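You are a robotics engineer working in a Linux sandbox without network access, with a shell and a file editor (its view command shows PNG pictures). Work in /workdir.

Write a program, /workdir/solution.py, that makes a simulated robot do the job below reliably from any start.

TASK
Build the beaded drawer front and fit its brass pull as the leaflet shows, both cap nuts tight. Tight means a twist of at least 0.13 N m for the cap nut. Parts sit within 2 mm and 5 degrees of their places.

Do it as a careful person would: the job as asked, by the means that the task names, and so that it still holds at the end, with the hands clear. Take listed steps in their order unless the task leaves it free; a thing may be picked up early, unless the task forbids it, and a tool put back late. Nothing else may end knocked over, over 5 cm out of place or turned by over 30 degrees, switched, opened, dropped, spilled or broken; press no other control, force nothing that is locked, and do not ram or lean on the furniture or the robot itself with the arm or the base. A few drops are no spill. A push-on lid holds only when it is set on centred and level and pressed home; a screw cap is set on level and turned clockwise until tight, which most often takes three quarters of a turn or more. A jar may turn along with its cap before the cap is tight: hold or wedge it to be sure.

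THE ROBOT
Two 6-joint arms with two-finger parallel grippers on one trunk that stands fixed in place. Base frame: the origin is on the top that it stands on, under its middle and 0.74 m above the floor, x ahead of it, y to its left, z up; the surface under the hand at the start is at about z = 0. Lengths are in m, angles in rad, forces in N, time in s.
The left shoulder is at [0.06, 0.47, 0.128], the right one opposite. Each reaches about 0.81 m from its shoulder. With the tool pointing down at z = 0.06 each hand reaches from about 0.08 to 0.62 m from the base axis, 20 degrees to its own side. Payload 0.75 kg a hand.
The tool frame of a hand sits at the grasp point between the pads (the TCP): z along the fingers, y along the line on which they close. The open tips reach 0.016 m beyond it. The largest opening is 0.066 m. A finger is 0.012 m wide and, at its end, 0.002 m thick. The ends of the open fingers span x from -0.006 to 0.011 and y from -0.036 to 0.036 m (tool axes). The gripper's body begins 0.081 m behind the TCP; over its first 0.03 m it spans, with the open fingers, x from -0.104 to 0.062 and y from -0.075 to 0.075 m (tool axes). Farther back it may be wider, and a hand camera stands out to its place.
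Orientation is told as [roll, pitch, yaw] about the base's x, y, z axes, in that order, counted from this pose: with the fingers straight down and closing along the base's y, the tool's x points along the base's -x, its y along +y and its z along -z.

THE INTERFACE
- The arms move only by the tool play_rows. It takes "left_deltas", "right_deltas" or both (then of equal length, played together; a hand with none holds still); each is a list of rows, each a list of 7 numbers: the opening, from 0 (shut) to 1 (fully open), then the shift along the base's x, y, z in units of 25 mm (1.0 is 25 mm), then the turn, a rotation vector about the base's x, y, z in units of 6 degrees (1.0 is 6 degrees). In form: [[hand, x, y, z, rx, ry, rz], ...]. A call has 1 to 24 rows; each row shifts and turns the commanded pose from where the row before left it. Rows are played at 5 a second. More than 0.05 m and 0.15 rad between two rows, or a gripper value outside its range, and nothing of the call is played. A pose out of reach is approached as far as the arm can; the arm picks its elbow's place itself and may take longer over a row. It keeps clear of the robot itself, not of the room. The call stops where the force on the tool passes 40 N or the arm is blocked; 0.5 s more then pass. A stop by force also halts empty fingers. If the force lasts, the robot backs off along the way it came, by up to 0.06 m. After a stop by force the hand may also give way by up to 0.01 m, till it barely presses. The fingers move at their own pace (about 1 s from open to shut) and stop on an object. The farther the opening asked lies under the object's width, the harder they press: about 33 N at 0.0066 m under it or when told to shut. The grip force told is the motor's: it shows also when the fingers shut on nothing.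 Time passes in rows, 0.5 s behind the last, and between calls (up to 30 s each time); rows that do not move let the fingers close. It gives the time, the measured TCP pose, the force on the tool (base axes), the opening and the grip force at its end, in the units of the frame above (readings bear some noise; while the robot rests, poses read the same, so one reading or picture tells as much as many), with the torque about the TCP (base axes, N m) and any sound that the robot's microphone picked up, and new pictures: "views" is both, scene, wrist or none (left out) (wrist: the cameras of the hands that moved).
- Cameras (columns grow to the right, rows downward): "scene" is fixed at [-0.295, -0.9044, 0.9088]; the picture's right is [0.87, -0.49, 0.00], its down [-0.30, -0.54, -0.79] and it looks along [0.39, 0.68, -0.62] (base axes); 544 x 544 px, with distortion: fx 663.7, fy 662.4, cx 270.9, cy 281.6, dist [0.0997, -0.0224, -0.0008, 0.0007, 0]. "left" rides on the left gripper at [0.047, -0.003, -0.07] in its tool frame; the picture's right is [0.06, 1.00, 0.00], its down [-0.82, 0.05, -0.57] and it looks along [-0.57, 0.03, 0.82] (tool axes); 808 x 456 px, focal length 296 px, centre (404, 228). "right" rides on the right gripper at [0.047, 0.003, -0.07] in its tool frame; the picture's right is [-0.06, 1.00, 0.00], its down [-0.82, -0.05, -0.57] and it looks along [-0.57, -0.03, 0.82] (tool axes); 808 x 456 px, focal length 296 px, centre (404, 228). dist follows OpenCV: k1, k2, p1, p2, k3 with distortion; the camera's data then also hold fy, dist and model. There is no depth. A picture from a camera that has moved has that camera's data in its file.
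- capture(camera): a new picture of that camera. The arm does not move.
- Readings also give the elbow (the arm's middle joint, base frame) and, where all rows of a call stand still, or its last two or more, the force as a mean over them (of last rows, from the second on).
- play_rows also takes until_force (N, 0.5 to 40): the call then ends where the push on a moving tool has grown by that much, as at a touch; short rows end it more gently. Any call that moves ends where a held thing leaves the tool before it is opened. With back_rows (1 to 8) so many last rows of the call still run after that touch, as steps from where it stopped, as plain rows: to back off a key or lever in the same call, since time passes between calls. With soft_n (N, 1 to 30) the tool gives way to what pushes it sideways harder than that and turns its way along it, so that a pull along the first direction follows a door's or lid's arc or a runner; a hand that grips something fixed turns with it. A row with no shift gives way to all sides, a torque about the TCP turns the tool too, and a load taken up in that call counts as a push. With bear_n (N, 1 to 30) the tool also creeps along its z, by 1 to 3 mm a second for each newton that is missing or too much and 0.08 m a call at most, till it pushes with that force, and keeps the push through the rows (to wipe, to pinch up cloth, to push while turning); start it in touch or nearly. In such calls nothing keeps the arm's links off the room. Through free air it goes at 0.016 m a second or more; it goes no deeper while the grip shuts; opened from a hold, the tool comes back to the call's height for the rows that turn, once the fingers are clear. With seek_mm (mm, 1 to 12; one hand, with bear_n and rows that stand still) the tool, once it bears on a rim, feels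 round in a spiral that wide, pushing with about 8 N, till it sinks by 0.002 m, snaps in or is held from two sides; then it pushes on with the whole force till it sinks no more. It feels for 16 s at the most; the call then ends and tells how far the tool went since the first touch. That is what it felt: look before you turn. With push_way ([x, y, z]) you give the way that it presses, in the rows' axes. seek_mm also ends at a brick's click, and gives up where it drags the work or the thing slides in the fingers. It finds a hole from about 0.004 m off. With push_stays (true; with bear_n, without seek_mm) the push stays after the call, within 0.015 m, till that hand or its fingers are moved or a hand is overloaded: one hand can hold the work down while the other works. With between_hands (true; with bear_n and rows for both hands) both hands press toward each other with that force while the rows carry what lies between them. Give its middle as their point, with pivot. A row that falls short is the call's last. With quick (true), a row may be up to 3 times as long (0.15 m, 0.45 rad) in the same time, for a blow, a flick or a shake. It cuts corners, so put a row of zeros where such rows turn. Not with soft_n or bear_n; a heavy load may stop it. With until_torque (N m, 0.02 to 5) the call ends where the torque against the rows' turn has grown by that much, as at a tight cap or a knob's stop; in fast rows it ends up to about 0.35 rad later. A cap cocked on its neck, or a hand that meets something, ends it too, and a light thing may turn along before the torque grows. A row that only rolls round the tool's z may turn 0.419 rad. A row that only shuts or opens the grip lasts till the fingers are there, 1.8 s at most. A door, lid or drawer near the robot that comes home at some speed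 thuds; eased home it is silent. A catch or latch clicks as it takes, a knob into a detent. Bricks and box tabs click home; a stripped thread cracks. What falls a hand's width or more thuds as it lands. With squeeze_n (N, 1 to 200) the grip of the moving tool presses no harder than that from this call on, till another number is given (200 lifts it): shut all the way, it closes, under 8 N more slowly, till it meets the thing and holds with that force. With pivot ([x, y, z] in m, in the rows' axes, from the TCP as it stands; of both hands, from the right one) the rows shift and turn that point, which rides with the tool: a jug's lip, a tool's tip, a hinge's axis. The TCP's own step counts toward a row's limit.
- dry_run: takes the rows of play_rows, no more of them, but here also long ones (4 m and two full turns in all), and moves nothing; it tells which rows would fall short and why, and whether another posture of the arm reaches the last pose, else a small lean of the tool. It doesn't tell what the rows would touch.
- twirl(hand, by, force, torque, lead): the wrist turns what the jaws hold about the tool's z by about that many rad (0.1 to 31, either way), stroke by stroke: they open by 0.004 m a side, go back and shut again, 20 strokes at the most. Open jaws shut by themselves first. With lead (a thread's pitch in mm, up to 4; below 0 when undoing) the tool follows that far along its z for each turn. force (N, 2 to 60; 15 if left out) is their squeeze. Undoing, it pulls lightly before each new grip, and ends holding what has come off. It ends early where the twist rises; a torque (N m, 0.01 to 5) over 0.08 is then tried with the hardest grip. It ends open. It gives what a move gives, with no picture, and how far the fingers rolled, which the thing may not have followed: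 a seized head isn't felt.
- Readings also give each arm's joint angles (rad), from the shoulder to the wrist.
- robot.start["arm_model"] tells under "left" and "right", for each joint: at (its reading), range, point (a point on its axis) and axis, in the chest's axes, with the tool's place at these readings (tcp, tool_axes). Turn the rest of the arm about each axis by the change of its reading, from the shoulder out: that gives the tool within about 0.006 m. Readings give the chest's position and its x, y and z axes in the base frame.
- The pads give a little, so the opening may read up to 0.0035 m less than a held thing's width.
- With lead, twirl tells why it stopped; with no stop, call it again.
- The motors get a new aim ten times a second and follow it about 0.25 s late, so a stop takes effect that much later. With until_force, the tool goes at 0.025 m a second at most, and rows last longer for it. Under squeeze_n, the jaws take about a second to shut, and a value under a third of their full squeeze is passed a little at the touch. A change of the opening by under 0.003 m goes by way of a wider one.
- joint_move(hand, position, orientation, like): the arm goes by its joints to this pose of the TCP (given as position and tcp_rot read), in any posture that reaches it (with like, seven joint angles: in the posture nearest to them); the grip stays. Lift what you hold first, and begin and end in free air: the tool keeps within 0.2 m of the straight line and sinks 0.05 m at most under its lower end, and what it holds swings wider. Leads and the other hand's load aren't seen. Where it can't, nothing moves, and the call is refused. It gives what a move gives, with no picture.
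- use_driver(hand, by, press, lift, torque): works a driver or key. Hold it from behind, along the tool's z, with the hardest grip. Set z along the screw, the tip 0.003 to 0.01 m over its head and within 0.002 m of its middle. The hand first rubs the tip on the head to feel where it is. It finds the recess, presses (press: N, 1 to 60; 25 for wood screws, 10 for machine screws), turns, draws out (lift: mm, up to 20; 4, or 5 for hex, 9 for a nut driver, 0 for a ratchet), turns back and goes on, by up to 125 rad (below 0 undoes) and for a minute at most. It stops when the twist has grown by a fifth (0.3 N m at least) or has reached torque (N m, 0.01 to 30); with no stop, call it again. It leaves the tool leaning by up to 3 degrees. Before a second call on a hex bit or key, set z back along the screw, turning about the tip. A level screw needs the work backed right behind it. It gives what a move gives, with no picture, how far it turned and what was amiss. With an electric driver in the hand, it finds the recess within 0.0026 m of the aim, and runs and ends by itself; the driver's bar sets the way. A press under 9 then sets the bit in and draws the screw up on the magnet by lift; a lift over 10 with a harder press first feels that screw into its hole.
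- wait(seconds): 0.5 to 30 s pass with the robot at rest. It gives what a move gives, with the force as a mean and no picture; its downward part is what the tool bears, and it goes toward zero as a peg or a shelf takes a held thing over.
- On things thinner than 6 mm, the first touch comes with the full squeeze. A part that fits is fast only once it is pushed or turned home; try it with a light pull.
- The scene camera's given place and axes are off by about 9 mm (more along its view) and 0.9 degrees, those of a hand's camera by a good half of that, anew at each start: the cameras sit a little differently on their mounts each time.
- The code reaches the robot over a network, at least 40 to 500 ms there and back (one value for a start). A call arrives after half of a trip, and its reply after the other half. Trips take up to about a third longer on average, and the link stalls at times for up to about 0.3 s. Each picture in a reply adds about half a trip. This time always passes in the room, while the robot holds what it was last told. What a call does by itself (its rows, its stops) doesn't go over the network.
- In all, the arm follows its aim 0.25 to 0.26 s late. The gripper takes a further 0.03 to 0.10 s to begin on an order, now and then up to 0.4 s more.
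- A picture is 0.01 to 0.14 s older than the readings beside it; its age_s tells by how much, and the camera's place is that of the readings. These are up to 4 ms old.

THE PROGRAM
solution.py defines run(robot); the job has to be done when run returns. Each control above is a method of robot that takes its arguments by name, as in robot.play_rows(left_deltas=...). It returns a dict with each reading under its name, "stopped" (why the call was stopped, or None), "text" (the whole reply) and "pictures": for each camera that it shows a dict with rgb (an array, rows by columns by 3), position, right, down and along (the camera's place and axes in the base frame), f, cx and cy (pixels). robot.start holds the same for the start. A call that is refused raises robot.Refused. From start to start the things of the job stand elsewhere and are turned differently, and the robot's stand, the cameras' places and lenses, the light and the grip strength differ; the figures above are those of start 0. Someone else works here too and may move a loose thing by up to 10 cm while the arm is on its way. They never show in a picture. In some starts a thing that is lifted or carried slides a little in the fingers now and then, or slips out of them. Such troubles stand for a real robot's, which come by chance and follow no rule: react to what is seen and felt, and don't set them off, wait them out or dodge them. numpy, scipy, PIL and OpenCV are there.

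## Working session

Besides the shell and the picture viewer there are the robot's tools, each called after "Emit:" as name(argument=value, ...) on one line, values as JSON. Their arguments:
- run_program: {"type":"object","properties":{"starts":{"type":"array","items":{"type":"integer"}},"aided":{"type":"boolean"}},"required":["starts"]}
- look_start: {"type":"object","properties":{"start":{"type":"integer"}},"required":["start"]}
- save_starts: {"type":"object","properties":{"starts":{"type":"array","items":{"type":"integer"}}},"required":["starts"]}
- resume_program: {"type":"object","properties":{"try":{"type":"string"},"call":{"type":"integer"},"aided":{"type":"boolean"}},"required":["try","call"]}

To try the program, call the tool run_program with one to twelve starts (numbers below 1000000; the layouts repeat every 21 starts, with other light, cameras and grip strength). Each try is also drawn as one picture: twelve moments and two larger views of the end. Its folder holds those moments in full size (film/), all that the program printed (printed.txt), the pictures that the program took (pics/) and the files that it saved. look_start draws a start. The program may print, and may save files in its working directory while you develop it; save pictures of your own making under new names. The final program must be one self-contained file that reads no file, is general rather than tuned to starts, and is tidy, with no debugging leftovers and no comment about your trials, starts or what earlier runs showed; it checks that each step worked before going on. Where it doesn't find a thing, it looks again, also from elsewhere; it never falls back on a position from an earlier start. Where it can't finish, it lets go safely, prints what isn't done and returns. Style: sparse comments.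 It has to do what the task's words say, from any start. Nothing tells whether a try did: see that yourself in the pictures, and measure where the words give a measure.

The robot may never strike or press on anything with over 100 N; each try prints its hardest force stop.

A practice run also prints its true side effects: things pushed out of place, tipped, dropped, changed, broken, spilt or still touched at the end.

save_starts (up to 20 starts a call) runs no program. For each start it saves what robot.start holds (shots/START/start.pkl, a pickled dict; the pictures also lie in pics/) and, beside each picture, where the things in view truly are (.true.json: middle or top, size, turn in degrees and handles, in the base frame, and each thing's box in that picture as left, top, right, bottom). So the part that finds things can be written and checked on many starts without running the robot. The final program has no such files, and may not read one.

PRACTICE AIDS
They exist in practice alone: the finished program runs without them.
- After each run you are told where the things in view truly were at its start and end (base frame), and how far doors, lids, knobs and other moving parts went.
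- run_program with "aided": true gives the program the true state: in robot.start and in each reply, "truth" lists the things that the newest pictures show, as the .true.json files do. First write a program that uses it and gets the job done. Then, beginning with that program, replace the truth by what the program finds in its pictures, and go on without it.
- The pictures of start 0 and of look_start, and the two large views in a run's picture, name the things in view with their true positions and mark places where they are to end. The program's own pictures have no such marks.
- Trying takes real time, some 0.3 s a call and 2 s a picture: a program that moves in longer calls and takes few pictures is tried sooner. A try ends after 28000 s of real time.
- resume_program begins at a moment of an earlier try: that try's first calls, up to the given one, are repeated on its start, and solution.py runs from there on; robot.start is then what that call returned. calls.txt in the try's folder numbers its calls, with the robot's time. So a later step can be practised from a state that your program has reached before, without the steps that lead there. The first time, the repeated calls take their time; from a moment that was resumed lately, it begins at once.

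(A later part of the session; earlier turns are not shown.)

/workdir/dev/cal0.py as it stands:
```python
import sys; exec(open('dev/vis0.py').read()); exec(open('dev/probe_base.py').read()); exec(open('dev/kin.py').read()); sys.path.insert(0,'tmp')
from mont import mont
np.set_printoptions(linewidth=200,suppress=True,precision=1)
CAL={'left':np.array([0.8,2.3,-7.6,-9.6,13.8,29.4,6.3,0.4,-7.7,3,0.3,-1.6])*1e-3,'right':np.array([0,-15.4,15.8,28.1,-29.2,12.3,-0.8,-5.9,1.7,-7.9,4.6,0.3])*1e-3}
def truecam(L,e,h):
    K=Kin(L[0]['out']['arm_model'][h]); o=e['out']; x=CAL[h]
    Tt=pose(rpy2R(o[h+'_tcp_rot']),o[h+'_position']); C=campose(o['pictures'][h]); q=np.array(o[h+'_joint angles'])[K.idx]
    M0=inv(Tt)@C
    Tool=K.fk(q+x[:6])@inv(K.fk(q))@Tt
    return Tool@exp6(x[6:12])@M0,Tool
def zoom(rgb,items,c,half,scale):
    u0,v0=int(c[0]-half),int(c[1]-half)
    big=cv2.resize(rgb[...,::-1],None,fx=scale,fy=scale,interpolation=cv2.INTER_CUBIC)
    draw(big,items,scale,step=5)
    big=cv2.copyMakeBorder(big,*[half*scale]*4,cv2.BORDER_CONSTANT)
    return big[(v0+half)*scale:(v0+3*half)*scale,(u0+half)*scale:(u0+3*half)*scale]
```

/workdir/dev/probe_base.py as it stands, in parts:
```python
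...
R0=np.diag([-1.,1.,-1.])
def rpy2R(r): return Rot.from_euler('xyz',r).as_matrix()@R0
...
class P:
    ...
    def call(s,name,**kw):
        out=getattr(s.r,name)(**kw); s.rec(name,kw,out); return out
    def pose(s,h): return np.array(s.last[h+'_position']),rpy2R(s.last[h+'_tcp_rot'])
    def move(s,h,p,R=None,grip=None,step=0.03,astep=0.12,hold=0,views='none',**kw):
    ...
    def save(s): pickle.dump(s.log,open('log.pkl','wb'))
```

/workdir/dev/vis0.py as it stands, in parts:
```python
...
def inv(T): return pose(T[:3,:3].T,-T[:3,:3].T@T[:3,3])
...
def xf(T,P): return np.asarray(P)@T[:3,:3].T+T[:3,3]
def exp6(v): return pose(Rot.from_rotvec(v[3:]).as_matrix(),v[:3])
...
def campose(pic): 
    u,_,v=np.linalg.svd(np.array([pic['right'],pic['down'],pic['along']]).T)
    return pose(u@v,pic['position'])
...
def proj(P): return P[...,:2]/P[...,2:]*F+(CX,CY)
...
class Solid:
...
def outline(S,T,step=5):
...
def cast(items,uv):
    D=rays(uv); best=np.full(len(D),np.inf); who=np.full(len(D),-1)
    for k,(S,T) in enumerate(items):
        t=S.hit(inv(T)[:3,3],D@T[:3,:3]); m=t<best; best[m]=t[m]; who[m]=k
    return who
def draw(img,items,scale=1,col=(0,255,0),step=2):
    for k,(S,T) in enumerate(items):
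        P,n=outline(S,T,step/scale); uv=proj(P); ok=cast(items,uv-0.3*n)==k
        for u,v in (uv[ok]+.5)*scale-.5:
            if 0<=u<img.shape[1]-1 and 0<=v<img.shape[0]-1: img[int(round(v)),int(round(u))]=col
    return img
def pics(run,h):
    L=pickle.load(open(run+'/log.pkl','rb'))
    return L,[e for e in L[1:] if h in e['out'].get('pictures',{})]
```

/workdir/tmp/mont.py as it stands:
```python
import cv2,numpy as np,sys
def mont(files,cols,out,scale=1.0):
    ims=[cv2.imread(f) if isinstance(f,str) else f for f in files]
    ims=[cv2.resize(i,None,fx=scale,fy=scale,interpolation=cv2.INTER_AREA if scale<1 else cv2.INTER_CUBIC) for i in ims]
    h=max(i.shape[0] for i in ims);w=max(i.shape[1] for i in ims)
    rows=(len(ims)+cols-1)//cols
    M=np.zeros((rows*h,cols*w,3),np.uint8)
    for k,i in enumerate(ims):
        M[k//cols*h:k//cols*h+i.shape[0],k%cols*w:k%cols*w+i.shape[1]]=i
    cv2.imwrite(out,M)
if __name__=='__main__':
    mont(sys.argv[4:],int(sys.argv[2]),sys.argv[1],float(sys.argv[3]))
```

View /workdir/tmp/a.png

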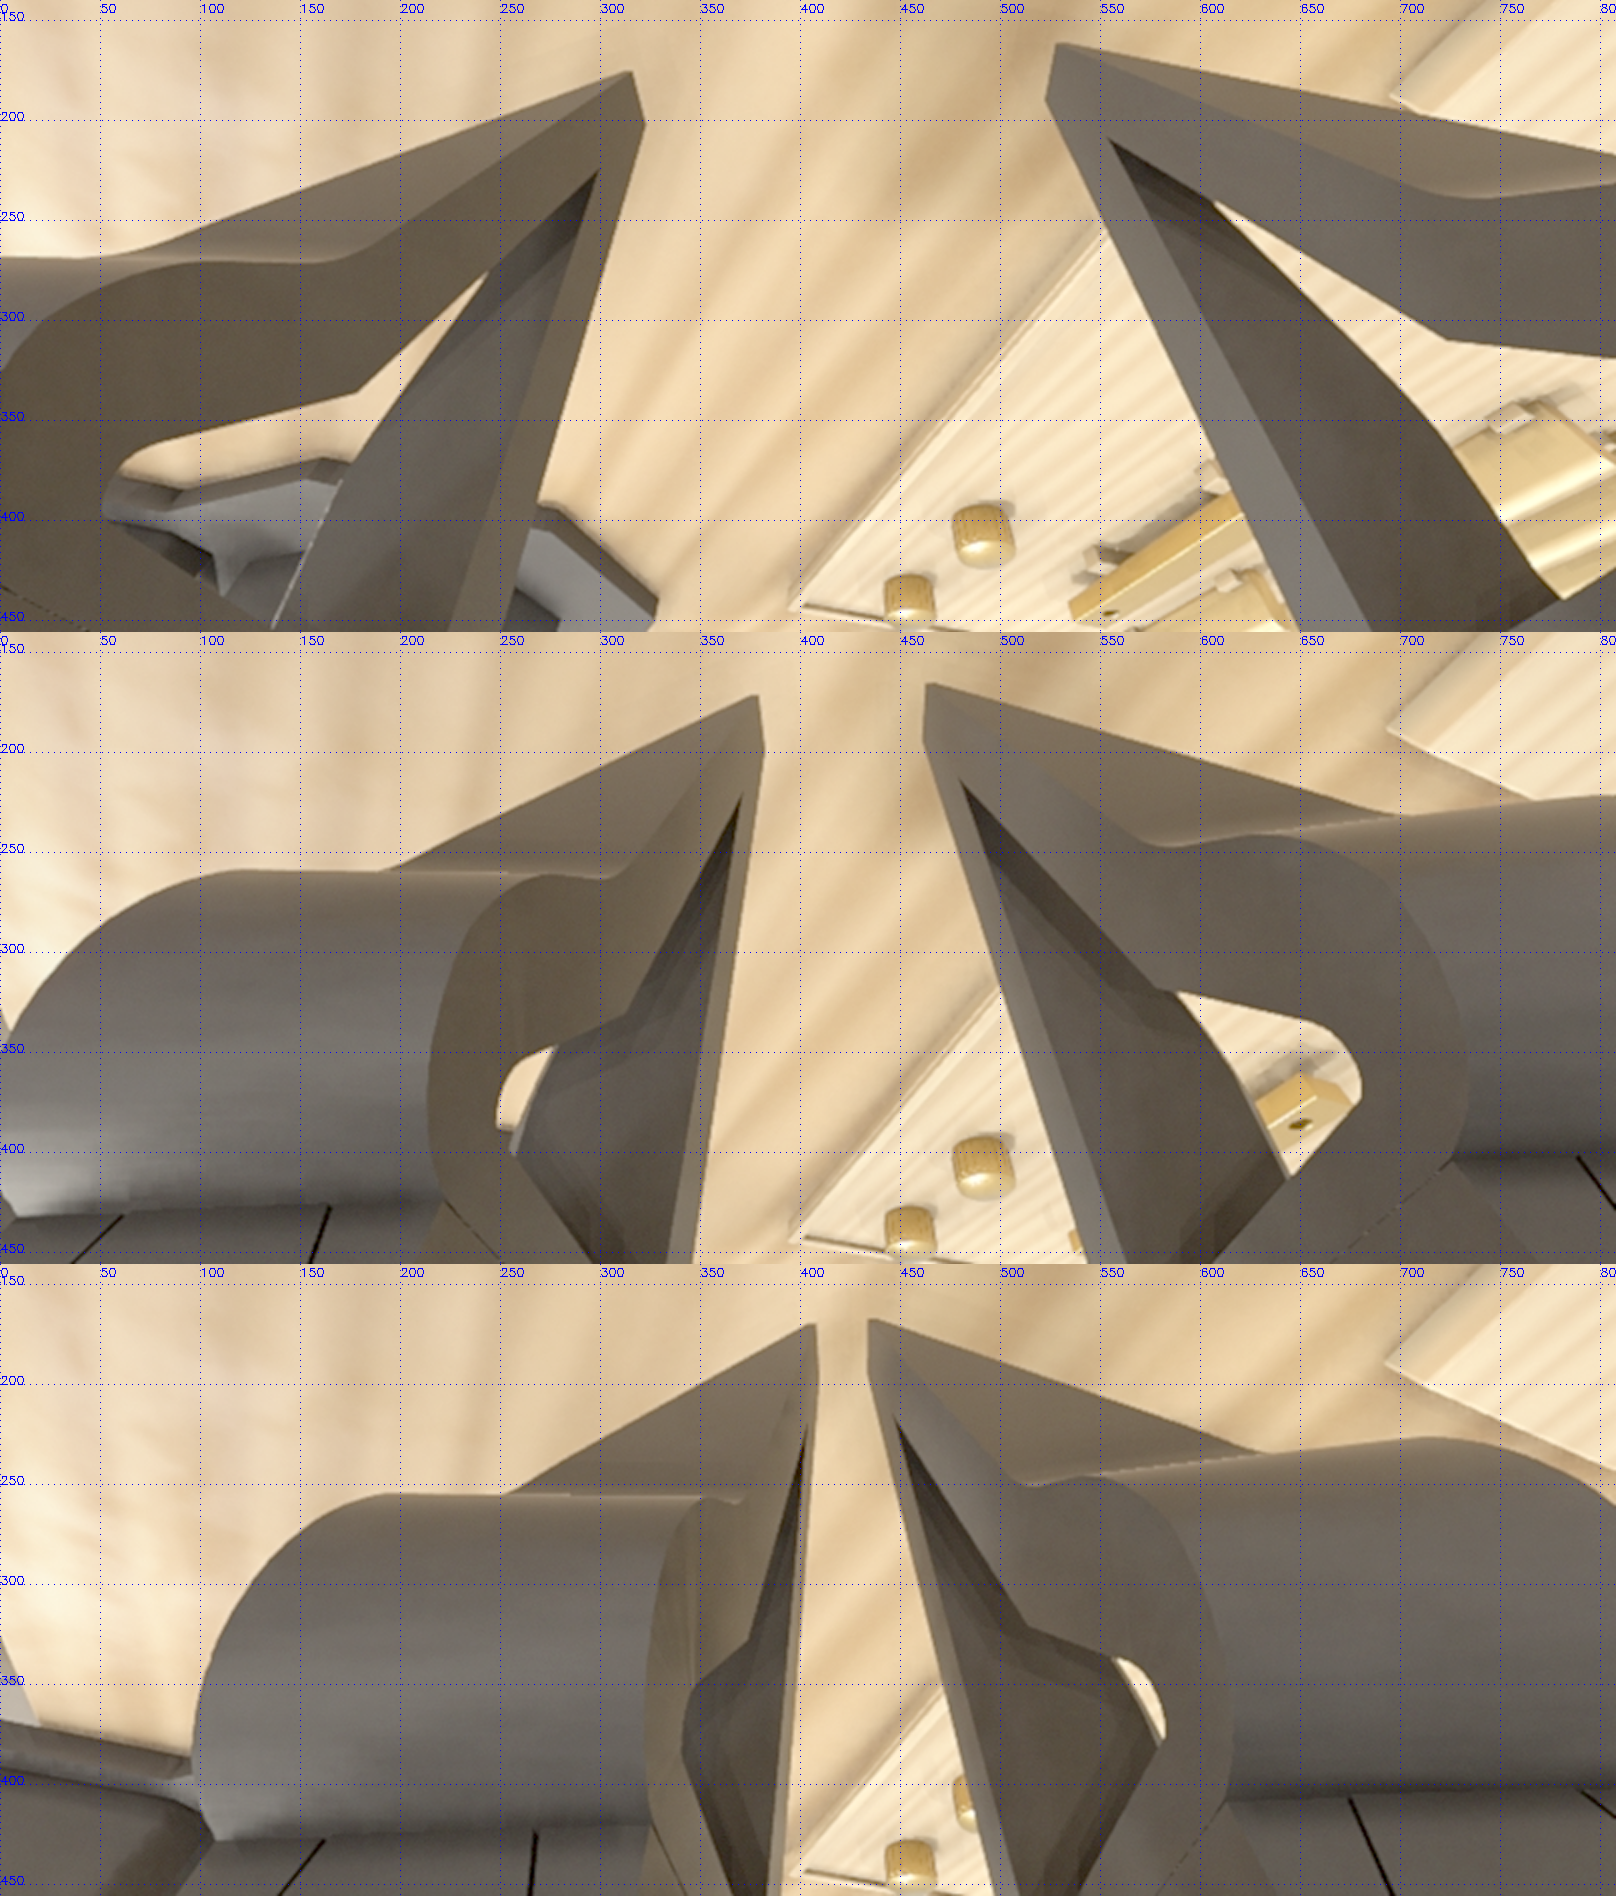

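```bash
cd /workdir; cat > dev/an7.py <<'E'
exec(open('dev/cal0.py').read())
from scipy.optimize import least_squares
L,ER=pics('runs/005_start0','right'); h='right'
E=ER[6:12]
def finger(x,w,s):
    xa,xb,zt,y0,t,xa2,xb2,yi,yo,xk,zk,rk,yk=x*1e-3; zb=-.055
    V=[(a,s*(w/2+y0+b),zt) for a in(xa,xb) for b in(0,t)]+[(a,s*(w/2+b),zb) for a in(xa2,xb2) for b in(yi,yo)]
    an=np.arange(12)*np.pi/6
    Kn=[(xk+rk*np.cos(a),s*(w/2+b),zk+rk*np.sin(a)) for a in an for b in(yi,yk)]
    return [Solid(V,'f'),Solid(Kn,'f')]
D=[]
for e in E:
    o=e['out']; im=(o['pictures'][h]['rgb'][...,0].astype(np.float32)/255)**2.2
    big=cv2.resize(im,None,fx=4,fy=4,interpolation=cv2.INTER_LINEAR)
    m=(big<0.2).astype(np.uint8)
    sd=(cv2.distanceTransform(1-m,cv2.DIST_L2,5)-cv2.distanceTransform(m,cv2.DIST_L2,5))/4
    Tt=pose(rpy2R(o[h+'_tcp_rot']),o[h+'_position']); M0=inv(Tt)@campose(o['pictures'][h])
    D.append((o[h+'_grip_width'],cv2.GaussianBlur(sd,(0,0),2),M0,o['pictures'][h]['rgb']))
M0=D[0][2]; print(M0.round(4).tolist())
x=np.array([6,-2,16,0,1.5,27,-25,3,20,28,-56,8,22,0,0,0,0.]) 
def mount(x): return exp6(CAL[h][6:]+np.r_[0,x[13],x[14],x[15],0,x[16]]*1e-3)@M0
for rnd in range(5):
    S=[]
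    for w,sd,_,_ in D:
        T=inv(mount(x)); items=[(s,T) for sg in(1,-1) for s in finger(x[:13],w,sg)]
        for k,(s,_) in enumerate(items):
            P,n=outline(s,T,4); uv=proj(P)
            ok=(cast(items,uv+n*1.0)<0)&(uv[:,0]>5)&(uv[:,0]<803)&(uv[:,1]<(385 if k%2==0 else 330))
            Po=xf(inv(T),P[ok]); 
            W=np.array([np.linalg.lstsq(np.vstack([s.V.T,np.ones(len(s.V))])*1,np.r_[p,1],rcond=None)[0] for p in Po]) if False else None
            best=[]
            for p in Po:
                A,B=s.V[s.E[:,0]],s.V[s.E[:,1]]; f=np.clip(((p-A)*(B-A)).sum(1)/((B-A)**2).sum(1),0,1); j=np.linalg.norm(A+(B-A)*f[:,None]-p,axis=1).argmin(); best.append((s.E[j,0],s.E[j,1],f[j]))
            if best: S.append((w,sd,k,np.array(best)))
    def f(x):
        r=[]; T=inv(mount(x)); cache={}
        for w,sd,k,b in S:
            if w not in cache: cache[w]=[s for sg in(1,-1) for s in finger(x[:13],w,sg)]
            V=cache[w][k].V; P=V[b[:,0].astype(int)]*(1-b[:,2:])+V[b[:,1].astype(int)]*b[:,2:]
            uv=(proj(xf(T,P))+.5)*4-.5
            r.append(map_coordinates(sd,[uv[:,1],uv[:,0]],order=1,mode='nearest')*(1 if k%2==0 else 0.1))
        return np.r_[np.concatenate(r),(x[2]-16)*30,(x-x0)*0.05]
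    x0=x.copy(); s=least_squares(f,x,loss='soft_l1',f_scale=0.5,diff_step=None,x_scale=1.0,max_nfev=15); x=s.x
    print(s.cost,np.median(abs(s.fun)),x.round(2).tolist())
ims=[]
for w,sd,_,rgb in D[::1][:6]:
    T=inv(mount(x)); ims.append(draw((255*(rgb[...,::-1]/255.)**0.6).astype(np.uint8),[(s,T) for sg in(1,-1) for s in finger(x[:13],w,sg)]))
mont([i[140:] for i in ims],2,'tmp/a.png')
E
python3 dev/an7.py
```

```text
[[-0.0586, -0.8169, -0.5738, 0.0466], [0.9983, -0.0483, -0.0332, 0.0027], [-0.0006, -0.5748, 0.8183, -0.0697], [0.0, 0.0, 0.0, 1.0]]
196.5695116249692 0.38497793674468994 [7.32, -2.64, 15.99, 0.17, 1.29, 22.15, -27.88, 7.31, 30.84, 30.08, -56.0, 2.73, 14.33, -0.06, -3.18, -0.5, 1.85]
1052.0549771520198 0.36363843083381653 [7.27, -3.09, 14.77, 0.34, 0.28, 20.34, -26.03, 6.69, 34.36, 30.49, -56.89, 1.74, 14.78, -0.01, -5.0, -0.81, 4.52]
1518.4603932859516 0.3783476948738098 [7.44, -2.92, 14.22, 0.28, -0.02, 19.84, -26.66, 6.9, 35.73, 30.82, -56.82, 1.21, 15.2, 0.0, -5.3, -1.33, 4.91]
1808.7363769685821 0.35236756503582 [7.56, -2.92, 14.32, 0.31, -0.06, 20.02, -26.74, 6.93, 35.56, 31.61, -56.38, 0.55, 15.4, 0.06, -4.84, -0.26, 6.96]
2088.190191278894 0.43442869186401367 [7.09, -3.12, 14.67, 0.18, 0.2, 20.55, -26.39, 6.81, 33.88, 29.16, -53.13, -0.02, 21.25, 0.04, -5.59, -0.06, 6.3]
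```

View /workdir/tmp/a.png

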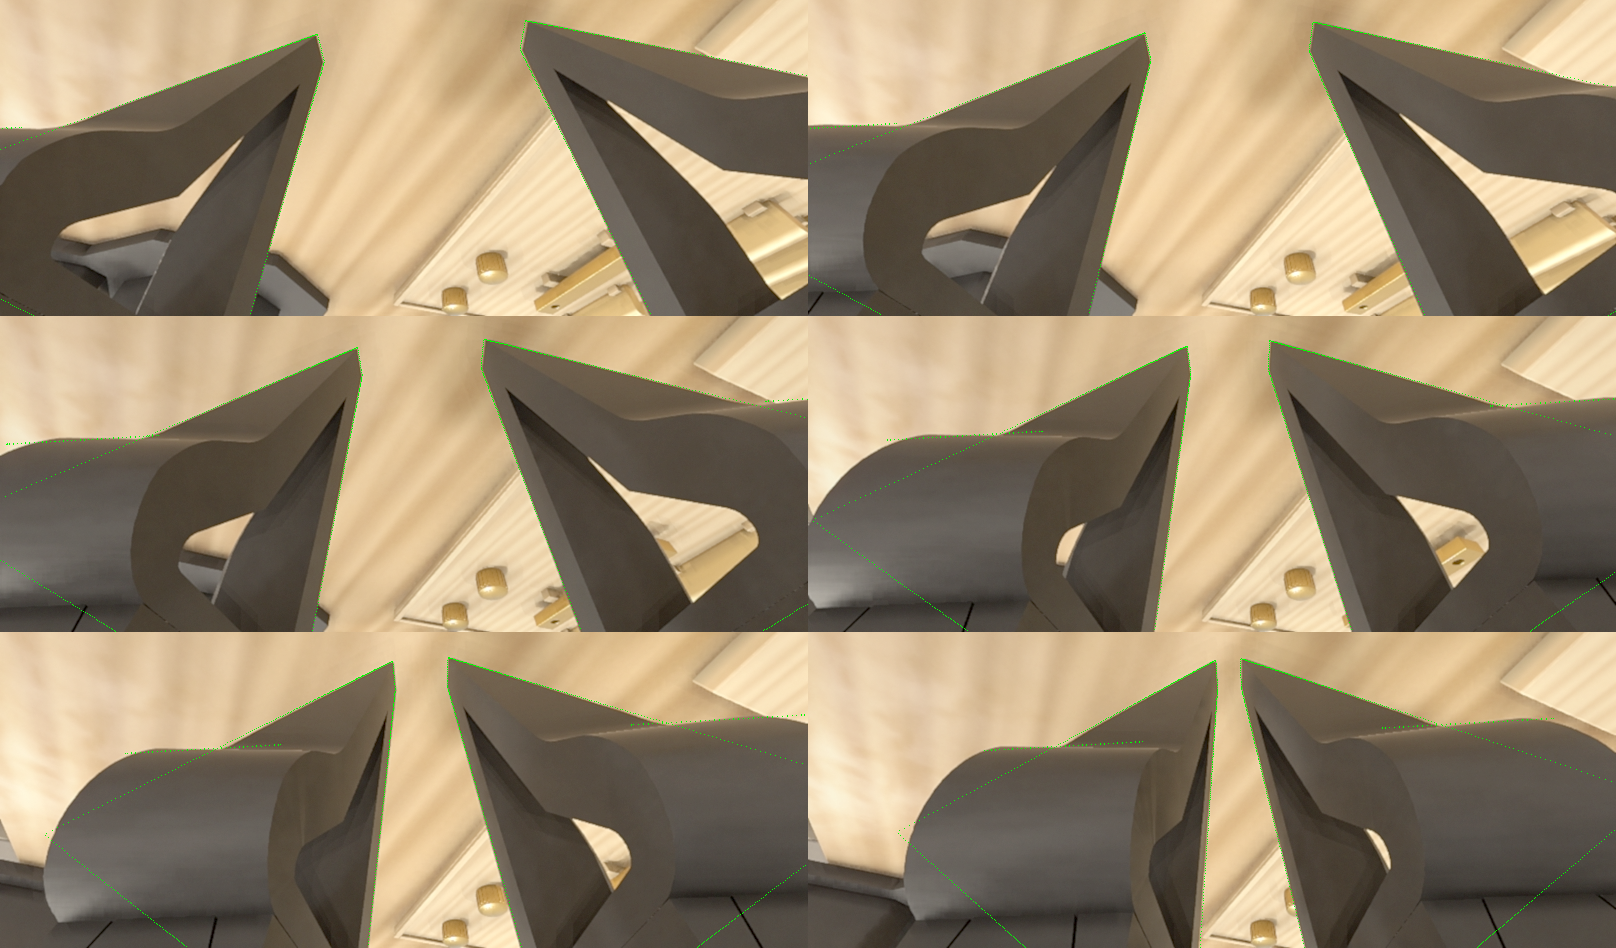

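```bash
cd /workdir; python3 - <<'E'
s=open('dev/an7.py').read()
s=s.replace("(uv[:,1]<(385 if k%2==0 else 330))","(k%2==0)&(uv[:,1]<np.where(n[:,1]<-0.5,215,385))")
s=s.replace("x=np.array([6,-2,16,0,1.5,27,-25,3,20,28,-56,8,22,0,0,0,0.])","x=np.array([7.3,-2.6,16,0.2,1.3,22,-27,7,30,26,-56,7.5,22,0,-3,0,0.])")
s=s.replace("ok=(cast(items,uv+n*1.0)<0)&","ok=(cast(items[::2],uv+n*1.0)<0)&")
s=s.replace("mont([i[140:] for i in ims],2,","mont([i[140:] for i in ims[::3]],2,")
open('dev/an7.py','w').write(s)
E
python3 dev/an7.py
```

```text
[[-0.0586, -0.8169, -0.5738, 0.0466], [0.9983, -0.0483, -0.0332, 0.0027], [-0.0006, -0.5748, 0.8183, -0.0697], [0.0, 0.0, 0.0, 1.0]]
704.7486524974054 0.4091879427433014 [7.3, -2.69, 16.0, 0.19, 1.03, 22.05, -27.42, 7.14, 32.05, 26.0, -56.0, 7.5, 22.0, -0.08, -3.13, -0.29, 0.6]
439.76361547277014 0.37105998396873474 [7.63, -2.51, 16.1, 0.1, 0.86, 21.63, -28.34, 7.46, 33.4, 26.0, -56.0, 7.5, 22.0, -0.04, -2.51, -0.58, 2.13]
172.24999167942642 0.3575587868690491 [7.71, -2.51, 16.07, 0.1, 0.78, 21.64, -28.42, 7.48, 33.36, 26.0, -56.0, 7.5, 22.0, -0.04, -2.44, -0.59, 2.36]
172.1533731523335 0.35437311232089996 [7.71, -2.51, 16.07, 0.1, 0.78, 21.64, -28.42, 7.48, 33.36, 26.0, -56.0, 7.5, 22.0, -0.04, -2.44, -0.59, 2.36]
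172.1533731523335 0.35437311232089996 [7.71, -2.51, 16.07, 0.1, 0.78, 21.64, -28.42, 7.48, 33.36, 26.0, -56.0, 7.5, 22.0, -0.04, -2.44, -0.59, 2.36]
```

View /workdir/tmp/a.png

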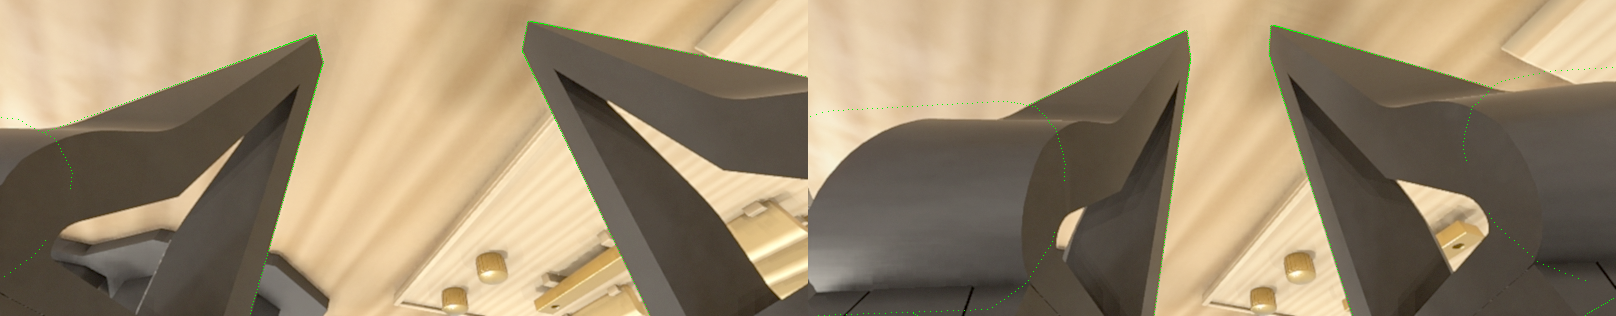

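```bash
cd /workdir; df -h /workdir | tail -1; cat dev/probe_base.py dev/kin.py > solution.py; cat >> solution.py <<'E'
def run(robot):
    p=P(robot); r=np.radians; t0=time.time()
    def jm(h,pos,rpy=(0,0,0)):
        p.cmd[h]=(np.array(pos,float),rpy2R(r(rpy))); p.call('joint_move',hand=h,position=list(pos),orientation=list(r(rpy)))
    try:
        jm('left',[0.25,0.45,0.25]); jm('right',[0.25,-0.45,0.25])
        for h,s in(('left',1),('right',-1)):
            for x,y,z,yaw in[(0.13,0.27,0.25,0),(0.14,0.06,0.22,0),(0.29,0.06,0.20,0),(0.40,0.13,0.2,-20),(0.29,0.28,0.25,0),(0.46,0.33,0.24,0)]:
                p.move(h,[x,s*y,z],rpy2R([0,0,r(s*yaw)]),views='wrist',hold=1)
            p.move(h,[0.33,s*0.3,0.14],rpy2R([0,0,r(-s*90)]),views='wrist',hold=1)
            p.move(h,[0.25,s*0.45,0.25],R0)
    finally:
        for e in p.log:
            for v in e['out'].get('pictures',{}).values():
                import cv2; v['png']=cv2.imencode('.png',v.pop('rgb'))[1]
        p.save()
    print(time.time()-t0)
E
```

```text
/dev/vda        252G  1.7G   80G   3% /
```

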